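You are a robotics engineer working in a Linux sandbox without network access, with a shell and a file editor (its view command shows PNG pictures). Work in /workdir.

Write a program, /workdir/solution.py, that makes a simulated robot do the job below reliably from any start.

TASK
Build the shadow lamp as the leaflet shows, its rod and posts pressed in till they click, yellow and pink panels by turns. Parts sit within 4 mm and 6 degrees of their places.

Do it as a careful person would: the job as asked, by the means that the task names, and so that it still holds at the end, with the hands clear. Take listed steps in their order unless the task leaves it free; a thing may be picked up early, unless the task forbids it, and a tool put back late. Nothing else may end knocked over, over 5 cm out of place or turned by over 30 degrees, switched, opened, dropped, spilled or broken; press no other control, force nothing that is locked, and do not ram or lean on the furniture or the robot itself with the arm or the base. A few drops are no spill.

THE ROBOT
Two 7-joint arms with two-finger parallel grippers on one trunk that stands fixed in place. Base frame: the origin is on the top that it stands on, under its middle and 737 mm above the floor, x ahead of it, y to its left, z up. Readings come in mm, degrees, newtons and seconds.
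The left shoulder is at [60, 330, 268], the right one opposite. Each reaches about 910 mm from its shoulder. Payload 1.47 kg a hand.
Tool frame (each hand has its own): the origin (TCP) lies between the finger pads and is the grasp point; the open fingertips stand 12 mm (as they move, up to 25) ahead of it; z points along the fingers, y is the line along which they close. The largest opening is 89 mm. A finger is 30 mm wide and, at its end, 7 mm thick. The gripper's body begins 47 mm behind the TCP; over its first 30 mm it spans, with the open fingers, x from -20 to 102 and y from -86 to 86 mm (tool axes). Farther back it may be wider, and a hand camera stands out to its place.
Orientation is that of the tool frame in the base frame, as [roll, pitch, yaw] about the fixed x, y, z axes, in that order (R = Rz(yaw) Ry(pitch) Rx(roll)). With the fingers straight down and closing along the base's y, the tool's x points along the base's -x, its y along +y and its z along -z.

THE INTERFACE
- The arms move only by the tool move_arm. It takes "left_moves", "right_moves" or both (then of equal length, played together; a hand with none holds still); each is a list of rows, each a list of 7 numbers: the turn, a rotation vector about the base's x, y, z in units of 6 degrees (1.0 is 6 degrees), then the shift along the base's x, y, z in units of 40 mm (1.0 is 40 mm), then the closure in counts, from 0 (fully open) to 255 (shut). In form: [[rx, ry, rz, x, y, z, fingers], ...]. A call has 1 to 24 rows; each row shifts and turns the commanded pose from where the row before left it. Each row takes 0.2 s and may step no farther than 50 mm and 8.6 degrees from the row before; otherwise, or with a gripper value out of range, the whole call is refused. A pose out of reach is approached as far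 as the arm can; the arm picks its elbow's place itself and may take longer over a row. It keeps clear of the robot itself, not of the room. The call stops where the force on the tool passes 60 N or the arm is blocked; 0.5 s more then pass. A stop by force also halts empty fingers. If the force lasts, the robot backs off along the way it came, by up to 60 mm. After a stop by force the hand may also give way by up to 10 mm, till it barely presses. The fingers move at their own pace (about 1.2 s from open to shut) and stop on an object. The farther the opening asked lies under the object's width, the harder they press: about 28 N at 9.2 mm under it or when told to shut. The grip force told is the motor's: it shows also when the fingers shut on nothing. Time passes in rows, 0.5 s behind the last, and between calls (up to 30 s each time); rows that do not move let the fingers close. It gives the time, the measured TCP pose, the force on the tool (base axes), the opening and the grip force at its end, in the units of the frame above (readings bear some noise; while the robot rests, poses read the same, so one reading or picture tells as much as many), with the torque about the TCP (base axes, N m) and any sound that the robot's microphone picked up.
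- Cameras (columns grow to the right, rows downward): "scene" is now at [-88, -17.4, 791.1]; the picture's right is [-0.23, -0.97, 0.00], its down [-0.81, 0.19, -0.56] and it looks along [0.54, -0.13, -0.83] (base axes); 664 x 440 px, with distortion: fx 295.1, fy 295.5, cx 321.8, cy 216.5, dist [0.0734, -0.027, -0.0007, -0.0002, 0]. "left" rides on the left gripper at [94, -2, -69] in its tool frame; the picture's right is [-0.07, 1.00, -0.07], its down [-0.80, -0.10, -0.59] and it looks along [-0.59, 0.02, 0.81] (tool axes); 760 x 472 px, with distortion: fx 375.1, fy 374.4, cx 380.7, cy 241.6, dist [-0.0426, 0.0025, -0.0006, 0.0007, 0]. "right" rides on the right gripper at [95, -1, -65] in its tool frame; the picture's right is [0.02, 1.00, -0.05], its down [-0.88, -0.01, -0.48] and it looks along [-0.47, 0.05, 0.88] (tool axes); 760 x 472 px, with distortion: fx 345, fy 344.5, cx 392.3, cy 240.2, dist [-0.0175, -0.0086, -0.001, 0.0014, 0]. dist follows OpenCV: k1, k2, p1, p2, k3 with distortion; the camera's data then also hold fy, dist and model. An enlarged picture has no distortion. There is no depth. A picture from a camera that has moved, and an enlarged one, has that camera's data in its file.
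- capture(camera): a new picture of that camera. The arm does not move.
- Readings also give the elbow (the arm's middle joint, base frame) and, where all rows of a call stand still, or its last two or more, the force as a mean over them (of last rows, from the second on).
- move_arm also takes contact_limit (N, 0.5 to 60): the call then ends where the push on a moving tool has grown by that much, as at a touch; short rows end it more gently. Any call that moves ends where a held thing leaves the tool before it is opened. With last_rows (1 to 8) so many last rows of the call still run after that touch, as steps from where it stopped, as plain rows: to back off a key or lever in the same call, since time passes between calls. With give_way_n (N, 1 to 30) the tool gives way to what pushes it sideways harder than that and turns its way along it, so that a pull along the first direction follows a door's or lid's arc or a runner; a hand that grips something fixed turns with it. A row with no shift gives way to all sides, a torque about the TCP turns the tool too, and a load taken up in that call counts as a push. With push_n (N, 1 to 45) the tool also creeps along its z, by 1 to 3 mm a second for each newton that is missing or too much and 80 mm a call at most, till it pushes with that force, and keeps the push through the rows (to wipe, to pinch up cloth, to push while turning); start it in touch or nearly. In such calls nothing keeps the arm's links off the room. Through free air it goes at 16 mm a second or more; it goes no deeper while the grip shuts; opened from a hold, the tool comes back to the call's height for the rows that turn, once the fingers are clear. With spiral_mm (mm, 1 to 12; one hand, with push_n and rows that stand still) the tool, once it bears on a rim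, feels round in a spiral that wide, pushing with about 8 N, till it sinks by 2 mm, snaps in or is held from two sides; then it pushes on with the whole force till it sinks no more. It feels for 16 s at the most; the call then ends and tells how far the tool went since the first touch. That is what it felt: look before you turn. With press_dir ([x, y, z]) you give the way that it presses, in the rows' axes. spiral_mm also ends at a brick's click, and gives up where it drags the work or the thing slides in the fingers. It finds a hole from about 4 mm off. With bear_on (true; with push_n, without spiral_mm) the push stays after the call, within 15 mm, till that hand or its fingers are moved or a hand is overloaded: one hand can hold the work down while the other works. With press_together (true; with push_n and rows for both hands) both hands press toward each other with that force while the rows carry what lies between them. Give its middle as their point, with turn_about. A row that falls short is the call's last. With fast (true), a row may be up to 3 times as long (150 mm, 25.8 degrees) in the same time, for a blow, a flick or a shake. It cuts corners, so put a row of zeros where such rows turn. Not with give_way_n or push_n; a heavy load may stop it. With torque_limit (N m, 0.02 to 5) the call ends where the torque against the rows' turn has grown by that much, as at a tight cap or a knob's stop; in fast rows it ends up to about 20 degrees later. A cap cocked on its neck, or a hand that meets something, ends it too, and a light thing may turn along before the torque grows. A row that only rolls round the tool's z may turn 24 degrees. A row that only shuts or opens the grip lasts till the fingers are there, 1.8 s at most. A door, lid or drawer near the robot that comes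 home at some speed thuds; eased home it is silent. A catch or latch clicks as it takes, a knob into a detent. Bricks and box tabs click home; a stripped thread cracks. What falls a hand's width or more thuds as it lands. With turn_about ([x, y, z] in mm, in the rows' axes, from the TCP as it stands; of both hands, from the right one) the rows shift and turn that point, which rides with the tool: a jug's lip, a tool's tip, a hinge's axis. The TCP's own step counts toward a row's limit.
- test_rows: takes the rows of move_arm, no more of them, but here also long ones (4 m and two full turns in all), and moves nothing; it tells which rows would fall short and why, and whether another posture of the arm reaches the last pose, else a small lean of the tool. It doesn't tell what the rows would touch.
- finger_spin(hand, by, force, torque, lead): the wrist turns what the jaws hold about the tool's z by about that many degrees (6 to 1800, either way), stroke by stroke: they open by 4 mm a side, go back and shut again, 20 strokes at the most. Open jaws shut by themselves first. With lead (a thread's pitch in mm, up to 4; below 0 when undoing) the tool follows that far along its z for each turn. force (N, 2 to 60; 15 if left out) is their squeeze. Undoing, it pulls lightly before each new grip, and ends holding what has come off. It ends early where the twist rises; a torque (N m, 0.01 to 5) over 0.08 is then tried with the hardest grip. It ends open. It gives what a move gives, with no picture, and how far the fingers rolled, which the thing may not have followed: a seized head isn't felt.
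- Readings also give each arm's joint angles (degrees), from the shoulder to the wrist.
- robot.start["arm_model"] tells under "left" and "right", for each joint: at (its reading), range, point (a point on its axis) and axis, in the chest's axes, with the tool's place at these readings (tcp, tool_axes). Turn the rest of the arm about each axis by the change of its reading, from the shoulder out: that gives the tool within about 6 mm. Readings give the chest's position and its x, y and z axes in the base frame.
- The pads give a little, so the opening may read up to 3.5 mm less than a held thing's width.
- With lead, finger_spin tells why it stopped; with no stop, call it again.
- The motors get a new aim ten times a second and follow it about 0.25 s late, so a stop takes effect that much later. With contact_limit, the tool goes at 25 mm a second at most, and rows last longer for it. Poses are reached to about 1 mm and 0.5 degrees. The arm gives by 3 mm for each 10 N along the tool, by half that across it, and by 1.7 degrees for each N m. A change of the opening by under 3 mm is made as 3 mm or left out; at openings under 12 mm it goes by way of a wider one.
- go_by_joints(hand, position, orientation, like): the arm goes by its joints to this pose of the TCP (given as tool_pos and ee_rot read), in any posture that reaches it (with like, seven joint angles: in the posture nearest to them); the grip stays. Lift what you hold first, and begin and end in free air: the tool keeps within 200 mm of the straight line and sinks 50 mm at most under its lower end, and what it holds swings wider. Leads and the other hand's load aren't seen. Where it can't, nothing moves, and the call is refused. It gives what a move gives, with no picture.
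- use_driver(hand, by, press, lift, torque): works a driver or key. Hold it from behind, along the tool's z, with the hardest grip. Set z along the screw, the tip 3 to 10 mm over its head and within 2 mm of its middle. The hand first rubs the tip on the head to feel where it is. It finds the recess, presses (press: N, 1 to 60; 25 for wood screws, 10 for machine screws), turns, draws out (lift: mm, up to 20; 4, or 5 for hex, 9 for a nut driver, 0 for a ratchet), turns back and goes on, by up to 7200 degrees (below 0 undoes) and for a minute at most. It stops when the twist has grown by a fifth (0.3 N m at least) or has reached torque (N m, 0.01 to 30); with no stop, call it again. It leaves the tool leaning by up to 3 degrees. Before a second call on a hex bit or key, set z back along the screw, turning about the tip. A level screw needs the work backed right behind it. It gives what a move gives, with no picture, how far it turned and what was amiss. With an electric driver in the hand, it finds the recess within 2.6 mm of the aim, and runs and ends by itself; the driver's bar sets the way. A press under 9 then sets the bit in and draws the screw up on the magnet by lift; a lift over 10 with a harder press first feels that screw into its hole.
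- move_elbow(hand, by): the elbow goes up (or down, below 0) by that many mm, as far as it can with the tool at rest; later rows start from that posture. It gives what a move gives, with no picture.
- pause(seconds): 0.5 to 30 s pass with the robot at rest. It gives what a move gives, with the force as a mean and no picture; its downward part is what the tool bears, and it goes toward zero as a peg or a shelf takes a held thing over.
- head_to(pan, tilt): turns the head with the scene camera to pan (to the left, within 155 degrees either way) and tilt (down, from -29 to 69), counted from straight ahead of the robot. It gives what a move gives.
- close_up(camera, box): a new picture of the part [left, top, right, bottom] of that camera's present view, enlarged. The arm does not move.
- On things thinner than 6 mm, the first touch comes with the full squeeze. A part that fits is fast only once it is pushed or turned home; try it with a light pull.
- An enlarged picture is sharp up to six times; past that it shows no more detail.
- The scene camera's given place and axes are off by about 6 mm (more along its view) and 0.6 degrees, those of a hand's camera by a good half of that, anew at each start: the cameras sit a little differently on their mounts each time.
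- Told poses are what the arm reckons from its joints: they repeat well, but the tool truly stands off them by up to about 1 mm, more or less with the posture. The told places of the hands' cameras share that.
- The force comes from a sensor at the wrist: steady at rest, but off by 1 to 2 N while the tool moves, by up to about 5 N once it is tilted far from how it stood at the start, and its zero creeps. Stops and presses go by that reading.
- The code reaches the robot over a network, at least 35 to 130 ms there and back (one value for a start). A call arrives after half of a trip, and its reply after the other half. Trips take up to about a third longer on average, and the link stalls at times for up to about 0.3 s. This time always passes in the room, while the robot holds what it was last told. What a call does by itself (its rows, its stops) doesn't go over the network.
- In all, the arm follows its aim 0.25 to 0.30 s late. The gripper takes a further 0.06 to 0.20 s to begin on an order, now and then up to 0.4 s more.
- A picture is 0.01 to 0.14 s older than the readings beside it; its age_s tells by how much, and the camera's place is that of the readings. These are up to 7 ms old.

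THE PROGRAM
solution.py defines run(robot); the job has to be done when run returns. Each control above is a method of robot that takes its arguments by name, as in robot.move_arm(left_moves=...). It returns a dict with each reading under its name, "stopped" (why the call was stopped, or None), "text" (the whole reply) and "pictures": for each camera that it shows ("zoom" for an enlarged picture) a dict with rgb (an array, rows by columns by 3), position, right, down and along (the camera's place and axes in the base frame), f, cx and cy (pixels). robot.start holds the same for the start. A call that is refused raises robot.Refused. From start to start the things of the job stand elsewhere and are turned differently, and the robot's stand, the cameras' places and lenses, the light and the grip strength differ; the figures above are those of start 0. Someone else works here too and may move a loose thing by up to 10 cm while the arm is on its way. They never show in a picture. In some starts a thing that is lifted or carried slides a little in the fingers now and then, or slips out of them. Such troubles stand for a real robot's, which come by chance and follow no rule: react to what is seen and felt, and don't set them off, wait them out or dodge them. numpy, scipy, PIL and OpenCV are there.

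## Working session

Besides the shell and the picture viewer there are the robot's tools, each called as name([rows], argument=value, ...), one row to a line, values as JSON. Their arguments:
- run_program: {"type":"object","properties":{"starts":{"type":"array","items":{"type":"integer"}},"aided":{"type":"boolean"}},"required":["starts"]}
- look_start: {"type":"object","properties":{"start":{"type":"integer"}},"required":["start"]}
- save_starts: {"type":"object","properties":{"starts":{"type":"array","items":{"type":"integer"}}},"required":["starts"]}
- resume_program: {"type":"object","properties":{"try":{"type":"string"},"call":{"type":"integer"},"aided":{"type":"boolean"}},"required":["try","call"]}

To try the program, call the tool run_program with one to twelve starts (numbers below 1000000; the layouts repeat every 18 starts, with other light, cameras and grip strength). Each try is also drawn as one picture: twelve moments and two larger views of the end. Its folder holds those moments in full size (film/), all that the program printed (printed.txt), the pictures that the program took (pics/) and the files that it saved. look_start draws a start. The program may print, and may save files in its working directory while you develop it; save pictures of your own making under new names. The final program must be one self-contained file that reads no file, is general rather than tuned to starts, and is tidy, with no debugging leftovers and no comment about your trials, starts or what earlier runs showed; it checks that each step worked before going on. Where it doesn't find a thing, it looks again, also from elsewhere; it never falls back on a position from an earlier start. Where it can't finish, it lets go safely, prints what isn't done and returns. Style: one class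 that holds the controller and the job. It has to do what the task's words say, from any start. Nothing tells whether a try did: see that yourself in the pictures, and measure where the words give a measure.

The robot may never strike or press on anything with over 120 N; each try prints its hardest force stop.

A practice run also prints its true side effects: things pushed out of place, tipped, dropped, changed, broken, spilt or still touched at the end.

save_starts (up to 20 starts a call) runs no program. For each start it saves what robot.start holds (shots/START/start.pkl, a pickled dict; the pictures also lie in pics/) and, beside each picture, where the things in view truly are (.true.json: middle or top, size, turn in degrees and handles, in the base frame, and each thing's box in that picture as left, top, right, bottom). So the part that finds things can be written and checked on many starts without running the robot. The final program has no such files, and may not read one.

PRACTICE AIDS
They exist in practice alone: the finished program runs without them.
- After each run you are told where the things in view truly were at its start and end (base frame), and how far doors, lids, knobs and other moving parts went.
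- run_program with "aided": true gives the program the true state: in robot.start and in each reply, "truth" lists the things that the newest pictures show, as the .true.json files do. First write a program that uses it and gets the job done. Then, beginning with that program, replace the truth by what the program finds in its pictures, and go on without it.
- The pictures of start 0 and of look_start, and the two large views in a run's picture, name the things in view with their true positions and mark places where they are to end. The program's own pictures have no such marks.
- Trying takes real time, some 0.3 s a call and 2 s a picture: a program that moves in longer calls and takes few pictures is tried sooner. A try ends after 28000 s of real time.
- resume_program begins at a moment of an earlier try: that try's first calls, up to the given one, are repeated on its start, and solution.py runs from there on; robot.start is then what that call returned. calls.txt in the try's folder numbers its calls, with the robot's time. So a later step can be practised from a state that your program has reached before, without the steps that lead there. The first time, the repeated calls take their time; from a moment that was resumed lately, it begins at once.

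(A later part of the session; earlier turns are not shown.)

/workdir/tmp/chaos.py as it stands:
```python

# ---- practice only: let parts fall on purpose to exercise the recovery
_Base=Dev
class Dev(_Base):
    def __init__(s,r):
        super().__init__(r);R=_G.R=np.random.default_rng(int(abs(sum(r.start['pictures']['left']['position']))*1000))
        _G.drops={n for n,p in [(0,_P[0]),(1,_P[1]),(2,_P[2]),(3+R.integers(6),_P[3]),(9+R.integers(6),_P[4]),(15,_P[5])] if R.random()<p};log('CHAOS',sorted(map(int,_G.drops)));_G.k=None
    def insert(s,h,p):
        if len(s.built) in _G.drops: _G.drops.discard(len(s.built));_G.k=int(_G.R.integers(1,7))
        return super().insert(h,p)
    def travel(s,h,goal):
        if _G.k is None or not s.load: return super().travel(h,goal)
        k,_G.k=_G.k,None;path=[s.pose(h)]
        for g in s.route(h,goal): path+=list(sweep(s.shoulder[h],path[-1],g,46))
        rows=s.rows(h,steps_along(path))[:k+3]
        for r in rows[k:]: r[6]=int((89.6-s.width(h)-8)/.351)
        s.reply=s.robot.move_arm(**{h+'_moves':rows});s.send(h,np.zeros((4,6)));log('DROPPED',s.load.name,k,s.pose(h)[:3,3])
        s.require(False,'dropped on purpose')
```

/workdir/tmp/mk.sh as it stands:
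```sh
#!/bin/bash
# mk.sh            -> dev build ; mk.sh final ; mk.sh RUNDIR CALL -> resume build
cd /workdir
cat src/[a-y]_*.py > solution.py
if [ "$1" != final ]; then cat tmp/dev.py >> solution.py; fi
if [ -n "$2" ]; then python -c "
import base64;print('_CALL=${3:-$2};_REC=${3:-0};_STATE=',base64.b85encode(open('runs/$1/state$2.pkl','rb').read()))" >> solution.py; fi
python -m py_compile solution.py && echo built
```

```bash
cd /workdir && tmp/mk.sh && echo "_P=[0.25,0,0,0.5,1,0]" >> solution.py && sed 's/integers(1,7)/integers(1,3)/;s/9+R.integers(6)/9+R.integers(4)/' tmp/chaos.py >> solution.py && python -m py_compile solution.py
```

```text
built
```

run_program(starts=[40,59,65,35,57,42,44,49], aided=true)

```text
start 40: the program ran to its end; ended at 2452 s after 1685 calls; force stops 0; side effects: none; picture: runs/038_start40/film.png
truly, at the start (base frame, mm): white light ring middle [664.0, 375.0, 14.0], turned 127.0 degrees; shadow drum middle [640.0, 172.0, 45.0], turned -16.0 degrees; yellow lamp panel middle [377.0, 378.0, 70.0], turned -89.0 degrees; pink lamp panel middle [482.0, 386.0, 70.0], turned -101.0 degrees; yellow lamp panel middle [518.0, 467.0, 70.0], turned 96.0 degrees; pink lamp panel middle [602.0, 366.0, 70.0], turned 78.0 degrees; yellow lamp panel middle [388.0, 482.0, 70.0], turned -92.0 degrees; pink lamp panel middle [612.0, 439.0, 70.0], turned -88.0 degrees; lamp roof middle [422.0, -62.0, 31.0], turned -28.0 degrees; brass pivot rod middle [498.0, 43.0, 62.0], turned 11.0 degrees; bamboo post middle [607.0, -100.0, 80.0], turned 91.0 degrees; bamboo post middle [575.0, -57.0, 80.0], turned 24.0 degrees; bamboo post middle [581.0, -10.0, 80.0], turned 58.0 degrees; bamboo post middle [519.0, -129.0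, 80.0], turned -86.0 degrees; bamboo post middle [543.0, -40.0, 80.0], turned 130.0 degrees; bamboo post middle [539.0, -13.0, 80.0], turned -159.0 degrees
truly, at the end (base frame, mm): white light ring middle [486.0, 189.0, 37.0], turned 171.0 degrees; shadow drum middle [485.0, 189.0, 104.0], turned -13.0 degrees; yellow lamp panel middle [425.0, 193.0, 81.0], turned 87.0 degrees; pink lamp panel middle [451.0, 137.0, 81.0], turned -33.0 degrees; yellow lamp panel middle [514.0, 133.0, 81.0], turned 27.0 degrees; pink lamp panel middle [457.0, 245.0, 81.0], turned 27.0 degrees; yellow lamp panel middle [521.0, 244.0, 81.0], turned 147.0 degrees; pink lamp panel middle [548.0, 186.0, 81.0], turned -93.0 degrees; lamp roof middle [486.0, 189.0, 182.0], turned -33.0 degrees; brass pivot rod middle [486.0, 189.0, 73.0], turned 24.0 degrees; bamboo post middle [482.0, 117.0, 92.0], turned 161.0 degrees; bamboo post middle [421.0, 157.0, 92.0], turned 159.0 degrees; bamboo post middle [425.0, 229.0, 92.0], turned -107.0 degrees; bamboo post middle [550.0, 222.0, 92.0], turned -39.0 degrees; bamboo post middle [490.0, 262.0, 92.0], turned -109.0 degrees; bamboo post middle [546.0, 150.0, 92.0], turned -143.0 degrees
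Trouble with part 5 of 16: dropped on purpose.
Trouble with part 7 of 16: it does not go in.
Trouble with part 7 of 16: it does not go in.
Trouble with part 7 of 16: it does not go in.
Trouble with part 7 of 16: it is not where it was.
Trouble with part 8 of 16: the fingers met something.
Trouble with part 12 of 16: dropped on purpose.
Trouble with part 13 of 16: it is not where it was.
Trouble with part 15 of 16: the arm was stopped on its way.
Trouble with part 15 of 16: it was not found.
Trouble with part 15 of 16: it was not found.
The lamp is built.
built 16 fails 11 real 2920

start 59: the program ran to its end; ended at 1154 s after 893 calls; force stops 0; side effects: none; picture: runs/038_start59/film.png
truly, at the start (base frame, mm): white light ring middle [568.0, 3.0, 18.0], turned 18.0 degrees; shadow drum middle [601.0, 228.0, 50.0], turned 81.0 degrees; yellow lamp panel middle [428.0, 350.0, 76.0], turned -95.0 degrees; pink lamp panel middle [583.0, 331.0, 76.0], turned 74.0 degrees; yellow lamp panel middle [514.0, 338.0, 76.0], turned 73.0 degrees; pink lamp panel middle [496.0, 450.0, 76.0], turned 81.0 degrees; yellow lamp panel middle [410.0, 477.0, 76.0], turned 67.0 degrees; pink lamp panel middle [635.0, 432.0, 76.0], turned -88.0 degrees; lamp roof middle [411.0, -144.0, 36.0], turned 51.0 degrees; brass pivot rod middle [509.0, 43.0, 68.0], turned 20.0 degrees; bamboo post middle [599.0, -144.0, 86.0], turned -26.0 degrees; bamboo post middle [603.0, -79.0, 86.0], turned -94.0 degrees; bamboo post middle [597.0, -58.0, 86.0], turned -135.0 degrees; bamboo post middle [519.0, -132.0, 86.0], turned 114.0 degrees; bamboo post middle [540.0, -105.0, 86.0], turned 108.0 degrees; bamboo post middle [542.0, -30.0, 86.0], turned 92.0 degrees
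truly, at the end (base frame, mm): white light ring middle [473.0, 161.0, 41.0], turned -92.0 degrees; shadow drum middle [473.0, 161.0, 111.0], turned 80.0 degrees; yellow lamp panel middle [409.0, 168.0, 87.0], turned 83.0 degrees; pink lamp panel middle [434.0, 107.0, 87.0], turned -37.0 degrees; yellow lamp panel middle [499.0, 102.0, 87.0], turned 23.0 degrees; pink lamp panel middle [448.0, 221.0, 87.0], turned 23.0 degrees; yellow lamp panel middle [512.0, 213.0, 87.0], turned -37.0 degrees; pink lamp panel middle [537.0, 153.0, 87.0], turned -96.0 degrees; lamp roof middle [474.0, 161.0, 191.0], turned 83.0 degrees; brass pivot rod middle [473.0, 161.0, 79.0], turned 19.0 degrees; bamboo post middle [482.0, 235.0, 98.0], turned 3.0 degrees; bamboo post middle [533.0, 117.0, 98.0], turned -69.0 degrees; bamboo post middle [413.0, 206.0, 98.0], turned -104.0 degrees; bamboo post middle [464.0, 87.0, 98.0], turned 126.0 degrees; bamboo post middle [405.0, 131.0, 98.0], turned 152.0 degrees; bamboo post middle [542.0, 191.0, 98.0], turned 111.0 degrees
Trouble with part 9 of 16: dropped on purpose.
Trouble with part 12 of 16: dropped on purpose.
The lamp is built.
built 16 fails 2 real 1415

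start 65: the program ran to its end; ended at 1084 s after 835 calls; force stops 0; side effects: none; picture: runs/038_start65/film.png
truly, at the start (base frame, mm): white light ring middle [674.0, 345.0, 16.0], turned -81.0 degrees; shadow drum middle [648.0, 115.0, 48.0], turned 148.0 degrees; yellow lamp panel middle [450.0, 457.0, 74.0], turned 95.0 degrees; pink lamp panel middle [497.0, 359.0, 74.0], turned -106.0 degrees; yellow lamp panel middle [604.0, 455.0, 74.0], turned -110.0 degrees; pink lamp panel middle [399.0, 376.0, 74.0], turned 98.0 degrees; yellow lamp panel middle [544.0, 447.0, 74.0], turned -91.0 degrees; pink lamp panel middle [596.0, 346.0, 74.0], turned -83.0 degrees; lamp roof middle [397.0, -152.0, 33.0], turned 106.0 degrees; brass pivot rod middle [514.0, 21.0, 66.0], turned 160.0 degrees; bamboo post middle [602.0, -179.0, 84.0], turned -112.0 degrees; bamboo post middle [605.0, -117.0, 84.0], turned 137.0 degrees; bamboo post middle [593.0, -33.0, 84.0], turned 7.0 degrees; bamboo post middle [523.0, -149.0, 84.0], turned 18.0 degrees; bamboo post middle [557.0, -67.0, 84.0], turned -125.0 degrees; bamboo post middle [539.0, -42.0, 84.0], turned 31.0 degrees
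truly, at the end (base frame, mm): white light ring middle [484.0, 166.0, 39.0], turned -98.0 degrees; shadow drum middle [484.0, 166.0, 109.0], turned 149.0 degrees; yellow lamp panel middle [512.0, 108.0, 85.0], turned 24.0 degrees; pink lamp panel middle [457.0, 228.0, 85.0], turned -156.0 degrees; yellow lamp panel middle [419.0, 173.0, 85.0], turned -96.0 degrees; pink lamp panel middle [446.0, 114.0, 85.0], turned 144.0 degrees; yellow lamp panel middle [521.0, 220.0, 85.0], turned -36.0 degrees; pink lamp panel middle [547.0, 161.0, 85.0], turned -96.0 degrees; lamp roof middle [484.0, 166.0, 189.0], turned 144.0 degrees; brass pivot rod middle [484.0, 166.0, 77.0], turned 172.0 degrees; bamboo post middle [416.0, 135.0, 96.0], turned -66.0 degrees; bamboo post middle [423.0, 210.0, 96.0], turned 169.0 degrees; bamboo post middle [491.0, 241.0, 96.0], turned -8.0 degrees; bamboo post middle [552.0, 197.0, 96.0], turned 50.0 degrees; bamboo post middle [545.0, 123.0, 96.0], turned -95.0 degrees; bamboo post middle [477.0, 92.0, 96.0], turned 48.0 degrees
Trouble with part 10 of 16: dropped on purpose.
The lamp is built.
built 16 fails 1 real 1359

start 35: the program ran to its end; ended at 1025 s after 783 calls; force stops 0; side effects: none; picture: runs/038_start35/film.png
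truly, at the start (base frame, mm): white light ring middle [684.0, -316.0, 14.0], turned -64.0 degrees; shadow drum middle [619.0, -262.0, 47.0], turned -154.0 degrees; yellow lamp panel middle [834.0, -240.0, 73.0], turned -2.0 degrees; pink lamp panel middle [729.0, -121.0, 73.0], turned 173.0 degrees; yellow lamp panel middle [837.0, -57.0, 73.0], turned -176.0 degrees; pink lamp panel middle [823.0, -155.0, 73.0], turned 167.0 degrees; yellow lamp panel middle [736.0, -237.0, 73.0], turned 178.0 degrees; pink lamp panel middle [755.0, -27.0, 73.0], turned 4.0 degrees; lamp roof middle [280.0, -65.0, 32.0], turned 57.0 degrees; brass pivot rod middle [397.0, -183.0, 65.0], turned 60.0 degrees; bamboo post middle [242.0, -276.0, 84.0], turned -83.0 degrees; bamboo post middle [272.0, -259.0, 84.0], turned -85.0 degrees; bamboo post middle [330.0, -273.0, 84.0], turned 57.0 degrees; bamboo post middle [226.0, -208.0, 84.0], turned -136.0 degrees; bamboo post middle [290.0, -210.0, 84.0], turned 124.0 degrees; bamboo post middle [372.0, -208.0, 84.0], turned -137.0 degrees
truly, at the end (base frame, mm): white light ring middle [542.0, -124.0, 38.0], turned -96.0 degrees; shadow drum middle [543.0, -124.0, 109.0], turned -125.0 degrees; yellow lamp panel middle [546.0, -56.0, 85.0], turned -2.0 degrees; pink lamp panel middle [540.0, -191.0, 85.0], turned 178.0 degrees; yellow lamp panel middle [484.0, -155.0, 85.0], turned 118.0 degrees; pink lamp panel middle [484.0, -88.0, 85.0], turned -122.0 degrees; yellow lamp panel middle [597.0, -158.0, 85.0], turned 58.0 degrees; pink lamp panel middle [603.0, -93.0, 85.0], turned -62.0 degrees; lamp roof middle [542.0, -124.0, 191.0], turned 58.0 degrees; brass pivot rod middle [543.0, -124.0, 77.0], turned 45.0 degrees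; bamboo post middle [583.0, -60.0, 96.0], turned -38.0 degrees; bamboo post middle [507.0, -57.0, 96.0], turned -81.0 degrees; bamboo post middle [619.0, -127.0, 96.0], turned 66.0 degrees; bamboo post middle [466.0, -121.0, 96.0], turned -120.0 degrees; bamboo post middle [502.0, -189.0, 96.0], turned 109.0 degrees; bamboo post middle [578.0, -192.0, 96.0], turned -137.0 degrees
Trouble with part 10 of 16: dropped on purpose.
The lamp is built.
built 16 fails 1 real 1243

start 57: the program ran to its end; ended at 965 s after 778 calls; force stops 0; side effects: none; picture: runs/038_start57/film.png
truly, at the start (base frame, mm): white light ring middle [397.0, -316.0, 20.0], turned 150.0 degrees; shadow drum middle [534.0, -320.0, 52.0], turned -63.0 degrees; yellow lamp panel middle [705.0, -75.0, 77.0], turned 178.0 degrees; pink lamp panel middle [700.0, -147.0, 77.0], turned -180.0 degrees; yellow lamp panel middle [699.0, -251.0, 77.0], turned -9.0 degrees; pink lamp panel middle [796.0, -98.0, 77.0], turned 166.0 degrees; yellow lamp panel middle [802.0, -153.0, 77.0], turned 177.0 degrees; pink lamp panel middle [798.0, -240.0, 77.0], turned 163.0 degrees; lamp roof middle [263.0, -130.0, 37.0], turned -7.0 degrees; brass pivot rod middle [407.0, -205.0, 69.0], turned 38.0 degrees; bamboo post middle [182.0, -284.0, 87.0], turned 103.0 degrees; bamboo post middle [243.0, -279.0, 87.0], turned 98.0 degrees; bamboo post middle [329.0, -268.0, 87.0], turned -43.0 degrees; bamboo post middle [227.0, -233.0, 87.0], turned -173.0 degrees; bamboo post middle [286.0, -228.0, 87.0], turned 15.0 degrees; bamboo post middle [309.0, -250.0, 87.0], turned 18.0 degrees
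truly, at the end (base frame, mm): white light ring middle [511.0, -153.0, 43.0], turned 135.0 degrees; shadow drum middle [510.0, -153.0, 111.0], turned -49.0 degrees; yellow lamp panel middle [568.0, -124.0, 88.0], turned -63.0 degrees; pink lamp panel middle [565.0, -187.0, 88.0], turned -123.0 degrees; yellow lamp panel middle [508.0, -217.0, 88.0], turned -3.0 degrees; pink lamp panel middle [453.0, -183.0, 88.0], turned 117.0 degrees; yellow lamp panel middle [457.0, -118.0, 88.0], turned -123.0 degrees; pink lamp panel middle [514.0, -89.0, 88.0], turned 177.0 degrees; lamp roof middle [511.0, -153.0, 191.0], turned -63.0 degrees; brass pivot rod middle [511.0, -153.0, 80.0], turned 55.0 degrees; bamboo post middle [551.0, -91.0, 99.0], turned 147.0 degrees; bamboo post middle [477.0, -87.0, 99.0], turned 142.0 degrees; bamboo post middle [544.0, -219.0, 99.0], turned -44.0 degrees; bamboo post middle [437.0, -149.0, 99.0], turned -159.0 degrees; bamboo post middle [471.0, -215.0, 99.0], turned -3.0 degrees; bamboo post middle [585.0, -156.0, 99.0], turned 34.0 degrees
Trouble with part 11 of 16: dropped on purpose.
The lamp is built.
built 16 fails 1 real 1283

start 42: the program ran to its end; ended at 1160 s after 890 calls; force stops 0; side effects: none; picture: runs/038_start42/film.png
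truly, at the start (base frame, mm): white light ring middle [742.0, 87.0, 16.0], turned 27.0 degrees; shadow drum middle [580.0, 14.0, 52.0], turned 8.0 degrees; yellow lamp panel middle [578.0, 195.0, 78.0], turned 41.0 degrees; pink lamp panel middle [530.0, 257.0, 78.0], turned 45.0 degrees; yellow lamp panel middle [653.0, 108.0, 78.0], turned -127.0 degrees; pink lamp panel middle [601.0, 321.0, 78.0], turned -149.0 degrees; yellow lamp panel middle [664.0, 253.0, 78.0], turned -141.0 degrees; pink lamp panel middle [723.0, 179.0, 78.0], turned -136.0 degrees; lamp roof middle [214.0, -60.0, 38.0], turned 95.0 degrees; brass pivot rod middle [371.0, -79.0, 70.0], turned 177.0 degrees; bamboo post middle [276.0, -239.0, 88.0], turned -154.0 degrees; bamboo post middle [330.0, -177.0, 88.0], turned 152.0 degrees; bamboo post middle [396.0, -135.0, 88.0], turned -132.0 degrees; bamboo post middle [254.0, -178.0, 88.0], turned -136.0 degrees; bamboo post middle [290.0, -141.0, 88.0], turned -126.0 degrees; bamboo post middle [329.0, -113.0, 88.0], turned 30.0 degrees
truly, at the end (base frame, mm): white light ring middle [428.0, 76.0, 43.0], turned 57.0 degrees; shadow drum middle [429.0, 77.0, 113.0], turned 24.0 degrees; yellow lamp panel middle [470.0, 28.0, 89.0], turned 41.0 degrees; pink lamp panel middle [386.0, 125.0, 89.0], turned 41.0 degrees; yellow lamp panel middle [367.0, 65.0, 89.0], turned -79.0 degrees; pink lamp panel middle [407.0, 16.0, 89.0], turned 161.0 degrees; yellow lamp panel middle [450.0, 137.0, 89.0], turned 161.0 degrees; pink lamp panel middle [492.0, 89.0, 89.0], turned -79.0 degrees; lamp roof middle [429.0, 76.0, 192.0], turned 161.0 degrees; brass pivot rod middle [429.0, 77.0, 81.0], turned -151.0 degrees; bamboo post middle [372.0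, 28.0, 100.0], turned -138.0 degrees; bamboo post middle [443.0, 3.0, 100.0], turned 169.0 degrees; bamboo post middle [485.0, 125.0, 100.0], turned -118.0 degrees; bamboo post middle [415.0, 150.0, 100.0], turned -76.0 degrees; bamboo post middle [499.0, 52.0, 100.0], turned -110.0 degrees; bamboo post middle [358.0, 101.0, 100.0], turned 48.0 degrees
Trouble with part 10 of 16: dropped on purpose.
Trouble with part 12 of 16: the fingers missed it.
The lamp is built.
built 16 fails 2 real 1478

start 44: the program ran to its end; ended at 1048 s after 811 calls; force stops 0; side effects: none; picture: runs/038_start44/film.png
truly, at the start (base frame, mm): white light ring middle [510.0, -91.0, 23.0], turned 103.0 degrees; shadow drum middle [576.0, 54.0, 56.0], turned 99.0 degrees; yellow lamp panel middle [461.0, 295.0, 82.0], turned -145.0 degrees; pink lamp panel middle [555.0, 211.0, 82.0], turned -132.0 degrees; yellow lamp panel middle [545.0, 326.0, 82.0], turned 50.0 degrees; pink lamp panel middle [643.0, 133.0, 82.0], turned 33.0 degrees; yellow lamp panel middle [671.0, 218.0, 82.0], turned -144.0 degrees; pink lamp panel middle [644.0, 265.0, 82.0], turned -131.0 degrees; lamp roof middle [237.0, -117.0, 41.0], turned -18.0 degrees; brass pivot rod middle [342.0, -75.0, 74.0], turned -19.0 degrees; bamboo post middle [334.0, -267.0, 93.0], turned -69.0 degrees; bamboo post middle [335.0, -207.0, 93.0], turned -27.0 degrees; bamboo post middle [397.0, -143.0, 93.0], turned 143.0 degrees; bamboo post middle [277.0, -211.0, 93.0], turned 82.0 degrees; bamboo post middle [299.0, -187.0, 93.0], turned -1.0 degrees; bamboo post middle [343.0, -115.0, 93.0], turned -19.0 degrees
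truly, at the end (base frame, mm): white light ring middle [414.0, 71.0, 47.0], turned 101.0 degrees; shadow drum middle [414.0, 71.0, 119.0], turned 70.0 degrees; yellow lamp panel middle [351.0, 51.0, 94.0], turned 108.0 degrees; pink lamp panel middle [478.0, 91.0, 94.0], turned 108.0 degrees; yellow lamp panel middle [465.0, 27.0, 94.0], turned 48.0 degrees; pink lamp panel middle [400.0, 6.0, 94.0], turned -12.0 degrees; yellow lamp panel middle [429.0, 137.0, 94.0], turned 168.0 degrees; pink lamp panel middle [364.0, 116.0, 94.0], turned -132.0 degrees; lamp roof middle [415.0, 71.0, 201.0], turned -12.0 degrees; brass pivot rod middle [414.0, 71.0, 86.0], turned -4.0 degrees; bamboo post middle [339.0, 87.0, 105.0], turned -24.0 degrees; bamboo post middle [362.0, 14.0, 105.0], turned -27.0 degrees; bamboo post middle [490.0, 55.0, 105.0], turned 170.0 degrees; bamboo post middle [391.0, 145.0, 105.0], turned 99.0 degrees; bamboo post middle [438.0, -3.0, 105.0], turned -16.0 degrees; bamboo post middle [466.0, 128.0, 105.0], turned 13.0 degrees
Trouble with part 10 of 16: dropped on purpose.
Trouble with part 12 of 16: the arm was stopped on its way.
The lamp is built.
built 16 fails 2 real 1330

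start 49: the program ran to its end; ended at 1568 s after 1079 calls; force stops 0; side effects: none; picture: runs/038_start49/film.png
truly, at the start (base frame, mm): white light ring middle [768.0, -309.0, 18.0], turned -73.0 degrees; shadow drum middle [583.0, -268.0, 49.0], turned 62.0 degrees; yellow lamp panel middle [781.0, -265.0, 74.0], turned 175.0 degrees; pink lamp panel middle [718.0, -232.0, 74.0], turned 167.0 degrees; yellow lamp panel middle [708.0, -137.0, 74.0], turned 169.0 degrees; pink lamp panel middle [797.0, -137.0, 74.0], turned 164.0 degrees; yellow lamp panel middle [771.0, -39.0, 74.0], turned -161.0 degrees; pink lamp panel middle [695.0, -39.0, 74.0], turned 177.0 degrees; lamp roof middle [263.0, -103.0, 35.0], turned 47.0 degrees; brass pivot rod middle [391.0, -199.0, 66.0], turned 48.0 degrees; bamboo post middle [229.0, -265.0, 84.0], turned 43.0 degrees; bamboo post middle [286.0, -288.0, 84.0], turned -103.0 degrees; bamboo post middle [348.0, -273.0, 84.0], turned -6.0 degrees; bamboo post middle [215.0, -205.0, 84.0], turned -179.0 degrees; bamboo post middle [246.0, -244.0, 84.0], turned 87.0 degrees; bamboo post middle [344.0, -231.0, 84.0], turned -81.0 degrees
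truly, at the end (base frame, mm): white light ring middle [506.0, -138.0, 41.0], turned -42.0 degrees; shadow drum middle [506.0, -138.0, 108.0], turned 93.0 degrees; yellow lamp panel middle [452.0, -170.0, 85.0], turned -59.0 degrees; pink lamp panel middle [507.0, -201.0, 85.0], turned -179.0 degrees; yellow lamp panel middle [561.0, -169.0, 85.0], turned -119.0 degrees; pink lamp panel middle [454.0, -108.0, 85.0], turned -119.0 degrees; yellow lamp panel middle [507.0, -77.0, 85.0], turned -179.0 degrees; pink lamp panel middle [560.0, -106.0, 85.0], turned 121.0 degrees; lamp roof middle [507.0, -139.0, 186.0], turned 61.0 degrees; brass pivot rod middle [506.0, -138.0, 78.0], turned -92.0 degrees; bamboo post middle [434.0, -139.0, 96.0], turned 59.0 degrees; bamboo post middle [579.0, -138.0, 96.0], turned -102.0 degrees; bamboo post middle [469.0, -76.0, 96.0], turned 1.0 degrees; bamboo post middle [471.0, -202.0, 96.0], turned -178.0 degrees; bamboo post middle [542.0, -75.0, 96.0], turned 104.0 degrees; bamboo post middle [544.0, -201.0, 96.0], turned -87.0 degrees
Trouble with part 1 of 16: dropped on purpose.
Trouble with part 4 of 16: dropped on purpose.
Trouble with part 11 of 16: dropped on purpose.
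Trouble with part 16 of 16: the fingers missed it.
The lamp is built.
built 16 fails 4 real 1837
```

```bash
cd /workdir && grep -E "PLAN|FAIL|DROP|SLID|found|INSPECT|SETDOWN| ev " runs/038_start40/log.txt | cut -c1-210 | sed -n 8,75p; echo ====; grep -B8 -A3 "FAIL the arm was" runs/038_start44/log.txt | cut -c1-200; echo ====; grep -B8 -A4 "FAIL the fingers missed" runs/038_start49/log.txt | cut -c1-200
```

```text
[212] PLAN post  [606.9 -98.2   2.9] left tilt 10 spin 5 gap 27.6 reach 57 cost 5 t=293 real=403
[224]   ev None | thud
[225] DROPPED post 2 [604.8 -97.8 318.6]
[225] FAIL dropped on purpose
[284] INSPECT post 0.51 [0.75, 0.75, 0.75, 0.6, 0.46, 0.55, 0.55, 0.76, 0.46, 0.76] True [608.8  46.4  12.5] est-true [-10.2  -6.6   0.5] tilt 84.2/96
[297] INSPECT post 0.41 [0.51, 0.52, 0.51, 0.43, 0.52, 0.6, 0.58, 0.57, 0.53, 0.54] True [579.1 -55.    7.2] est-true [  3.1 -26.   -1.8] tilt 89.8/90
[310] INSPECT post 0.41 [0.67, 0.66, 0.66, 0.52, 0.47, 0.53, 0.54, 0.65, 0.53, 0.65] True [498.1 -87.2  14.5] est-true [ 0.1  1.8 -1.5] tilt 84.8/85
[310] found roo61@423,-62 yel65@377,378 pin64@612,440 yel63@388,482 pin63@482,386 yel63@518,467 pin63@602,366 pos48@539,-12 pos46@544,-39 pos51@673,86L pos41@569,21L pos41@571,-66L holders 12
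[310] PLAN post  [544.  -38.8   3.1] left tilt 0 spin -26 gap 13.1 reach 90 cost 10 t=453 real=580
[353]   ev None | snap
[355] PLAN post  [538.9 -12.2   3.1] left tilt 0 spin 1 gap 40.0 reach 115 cost 1 t=508 real=649
[402]   ev None | snap
[404] PLAN post SIDE [673.4  86.    4.8] left tilt -6 spin 55 gap 30.9 reach 61 cost 9 t=560 real=713
[421] PLAN post  [329.6 -72.  299.3] right tilt -39 spin -39 gap 40.0 reach 86 cost 5 t=594 real=748
[453]   SLID post [ 2.7  1.  -0.2] tilt 180
[492] FAIL it does not go in
[503] found roo61@423,-62 yel65@377,378 pin64@612,440 yel63@388,482 pin63@482,386 yel63@518,467 pin63@602,366 pos41@569,21L pos41@571,-66L holders 12
[504]   SLID post [-1.1 -2.2 -0.8] tilt 168
[516]   SLID post [ 2.7 -0.3  0.5] tilt 179
[524]   SLID post [ 2.7  0.5 -1.3] tilt 179
[540]   SLID post [ 3.8 -0.1 -0.3] tilt 179
[550]   SLID post [ 3.5  0.3 -1. ] tilt 180
[560]   SLID post [ 2.5 -0.9 -1.1] tilt 180
[561] FAIL it does not go in
[573] found roo61@423,-62 yel65@377,378 pin64@612,440 yel63@388,482 pin63@482,386 yel63@518,467 pin63@602,366 pos41@569,21L pos41@571,-66L holders 12
[654] FAIL it does not go in
[658]   SLID post [ 2.1  1.7 -1.6] tilt 157
[664] found roo61@423,-62 yel65@377,378 pin64@612,440 yel63@388,482 pin63@482,386 yel63@518,467 pin63@602,366 pos41@569,21L pos41@571,-66L holders 12
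[670] SETDOWN post [357.1  -3.    3.2]
[670] PLAN post  [357.1  -3.    3.2] right tilt 10 spin -9 gap 39.8 reach 97 cost 4 t=864 real=1137
[673] FAIL it is not where it was
[731] INSPECT post 0.46 [0.51, 0.51, 0.54, 0.51, 0.54, 0.56, 0.53, 0.54, 0.49, 0.42] True [575.7 -27.8   7.4] est-true [-0.3  1.2 -1.6] tilt 89.8/90
[744] INSPECT post 0.43 [0.65, 0.65, 0.66, 0.52, 0.48, 0.53, 0.53, 0.53, 0.5, 0.65] True [498.3 -86.7  14.4] est-true [-0.7  1.3 -1.6] tilt 84.9/85
[759] INSPECT post 0.37 [0.52, 0.43, 0.5, 0.37, 0.51, 0.6, 0.47, 0.6, 0.46, 0.52] True [369.   64.9   7.6] est-true [-0.  -0.1 -1.4] tilt 89.9/90
[759] found roo61@423,-63 yel68@377,378 yel67@388,482 pin65@602,366 pin64@482,386 yel64@518,467 pin64@613,440 pos46@585,-103L pos43@571,-66L pos37@363,141L holders 13
[759] PLAN post SIDE [363.  140.8   7.5] left tilt -0 spin 129 gap 2.4 reach 52 cost 40 t=1012 real=1283
[775] PLAN post  [330.1 -76.1 296.4] right tilt -15 spin -15 gap 40.0 reach 46 cost 6 t=1048 real=1312
[826]   ev None | snap
[828] PLAN post SIDE [571.3 -66.2   7.6] right tilt -5 spin -15 gap 1.2 reach 111 cost 51 t=1104 real=1378
[836] FAIL the fingers met something
[896] INSPECT post 0.46 [0.56, 0.56, 0.5, 0.49, 0.42, 0.48, 0.48, 0.48, 0.42, 0.55] True [575.6 -27.8   7.6] est-true [-0.4  1.2 -1.4] tilt 89.9/90
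[909] INSPECT post 0.40 [0.66, 0.65, 0.66, 0.52, 0.48, 0.52, 0.52, 0.52, 0.52, 0.64] True [498.5 -86.9  14.3] est-true [-0.5  1.1 -1.7] tilt 84.9/85
[909] found roo61@423,-62 yel66@376,378 pin63@482,386 yel65@518,467 yel63@388,482 pin63@613,440 pin59@602,367 pos46@585,-103L pos40@571,-66L holders 13
[909] PLAN post SIDE [571.5 -66.2   7.5] left tilt -5 spin 53 gap -0.0 reach 112 cost 82 t=1244 real=1509
[928] PLAN post  [329.7 -65.5 288.4] right tilt -11 spin 2 gap 31.3 reach 85 cost 5 t=1284 real=1544
[972]   ev None | snap
[974] PLAN post SIDE [ 585.2 -103.4    7.5] right tilt 18 spin 81 gap -0.6 reach 97 cost 223 t=1336 real=1609
[988] PLAN post  [ 328.4 -134.3  279.4] left tilt 1 spin 7 gap 17.7 reach 82 cost 5 t=1365 real=1637
[1038]   ev None | snap
[1040] PLAN yellow panel  [388.1 482.4   3.1] left tilt -10 spin 54 gap 33.0 reach 112 cost 38 t=1418 real=1704
[1071] PLAN yellow panel  [518.  467.3   3. ] left tilt -0 spin 79 gap 40.0 reach 116 cost 37 t=1456 real=1749
[1107] PLAN yellow panel  [376.3 378.4   2.8] left tilt -0 spin -98 gap 30.7 reach 79 cost 38 t=1498 real=1795
[1121] DROPPED yellow panel 2 [376.2 379.1 298.3]
[1121] FAIL dropped on purpose
[1184] INSPECT yellow panel 0.67 [0.82, 0.82, 0.82, 0.47, 0.55] True [337.8 375.9  39.4] est-true [-0.2 -0.1 -0.6] tilt 58.0/58
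[1184] found roo59@423,-62 pin63@613,440 pin61@482,385 pin61@602,366 yel67@394,373L holders 13
[1184] PLAN pink panel  [482.4 385.5   3.1] left tilt 0 spin 71 gap 40.0 reach 116 cost 1 t=1628 real=1929
[1206] SETDOWN pink panel [602.8  70.    3.2]
[1206] PLAN yellow panel SIDE [393.7 372.9   4.5] left tilt -32 spin -8 gap 4.8 reach 60 cost 29 t=1669 real=1975
[1220] PLAN yellow panel  [329.2 -95.7 322.6] right tilt -0 spin 19 gap 40.0 reach 90 cost 35 t=1702 real=2010
[1257] PLAN pink panel  [602.8  70.    3.2] left tilt 0 spin 14 gap 40.0 reach 102 cost 39 t=1742 real=2066
[1262] FAIL it is not where it was
[1316] INSPECT pink panel 0.64 [0.82, 0.82, 0.82, 0.42, 0.44] True [617.3 136.4   4.3] est-true [ 0.3  0.4 -1.7] tilt 90.1/90
[1316] found roo65@423,-63 pin66@602,366 pin64@613,440 pin64@604,72L holders 13
[1316] PLAN pink panel  [612.9 439.8   2.9] left tilt -0 spin 81 gap 31.8 reach 116 cost 36 t=1853 real=2183
[1351] PLAN pink panel  [602.  366.4   3. ] left tilt 0 spin 74 gap 40.0 reach 117 cost 40 t=1895 real=2239
[1382] PLAN pink panel SIDE [604.4  71.6   4.4] left tilt 0 spin -78 gap 7.9 reach 116 cost 18 t=1929 real=2286
[1397]   ev stopped in row 18 (left hand): the held thing left the tool; the commanded pose is now the measured one | thud, thud
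====
[572]   fit views_from_head sup 0.72 n 584 strain 0.4 d [-0.   0.1 -0.  -0.2 -0.3 -0.5] 
[572]   sits yellow panel True [ 0.  -0.   0.1  0.   0.5 -0.5]
[572] PLAN yellow panel  [671.1 218.1  11.6] left tilt 20 spin 62 gap 14.6 reach 95 cost 48 t=718 real=954
[576]   at [694.3 166.7 202.8] err [-0.1  0.1  0.1 -0.4 -0.3 -0.3] J [ 28  29 -11  86 -14  54  63] w 14.7
[577]   fit sight_part panel sup 0.77 n 183 strain 1.1 d [-0.   0.  -0.6 -0.3 -0.3 -0.5] est-true [-0.3 -0.3 -0.4] tilt 0.1/0
[588]   seat spin 24 gap 5.1 reach 80
[590]   ev stopped in row 5 (left hand): the held thing left the tool; the commanded pose is now the measured one | None
[590]     travel [-219.5 -129.7  121.6] F [0.8 0.5 1. ] w 0.0 STOP
[590] FAIL the arm was stopped on its way
[590]   at [419.2 149.4 197.4] err [  16.6    0.   -45.5  239.3 -110.4   -4.2] J [ 26  17 -12  91 -14  60  58] w 0.0
[590] RECOVER
[595]   at [ 253.7 -197.8  390.4] err [-0.4  0.1 -0.3 -0.  -0.2 -0.7] J [ 71  25   2  56  -5 101 -63] w 14.0
====
[949]   fit views_from_head sup 0.68 n 434 strain 1.2 d [ 0.1 -0.   0.1 -0.5  1.   1.8] 
[949]   fit hand panel sup 0.74 n 322 strain 6.5 d [-0.3 -0.1  0.1  0.2  0.1 -1. ] est-true [-0.8 -0.8 -1.4] tilt 0.3/0
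[958]     lower [-0.8 -0.5  0.3] F [-0.9  0.1  2.4] w 3.5 
[963]   fit views_from_head sup 0.66 n 526 strain 1.0 d [ 0.1  0.   0.1 -0.3  1.   1.6] 
[963]   sits pink panel True [-1.8  0.1  0.1 -0.9  0.1 -0.8]
[963] PLAN roof  [ 262.2 -103.3    5.6] right tilt 0 spin -1 gap 33.4 reach 41 cost 1 t=1380 real=1641
[965]   at [ 262.  -103.3  150.6] err [ 0.1 -0.2 -0.1 -0.7 -0.2 -0. ] J [ 23 -30  25 156  15  53 -11] w 33.9
[966]   fit sight_part roof sup 0.70 n 382 strain 2.3 d [-0.1  0.1 -0.1 -0.3 -0.5  1.1] est-true [-1.  -0.7 -1.1] tilt 0.0/0
[973] FAIL the fingers missed it
[973] RECOVER
[976]   at [ 525.5 -165.9  383.2] err [0.  0.2 0.1 0.  0.  0.6] J [ 9  9 11 80 -1 96  6] w 36.8
[980]   at [ 398.3 -128.5  383.2] err [-0.1 -0.1 -0.   0.4 -0.5  0.3] J [  32  -17    1  109   -5   86 -101] w 36.8
[984]   at [ 429.6 -257.4  383.2] err [-0.1  0.1 -0.2  0.2  0.1 -0.1] J [ -6 -21  11 112   8  87 109] w 36.8
```

```bash
cd /workdir && tmp/mk.sh final && rm -rf bak/src_039 && cp -r src bak/src_039 && md5sum solution.py && diff bak/solution_036.py solution.py | grep -c '^[<>]'; grep -c '^class ' solution.py; grep -nE "truth|open\(|pickle|_P\b|CHAOS|log\(" solution.py; awk 'length>121' solution.py | wc -l; tail -4 solution.py
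```

```text
built
8cd4a6e6eb05c2b16e98810dbcfaa4a5  solution.py
13
1
0


def run(robot):
    LampBuilder(robot).run()
```

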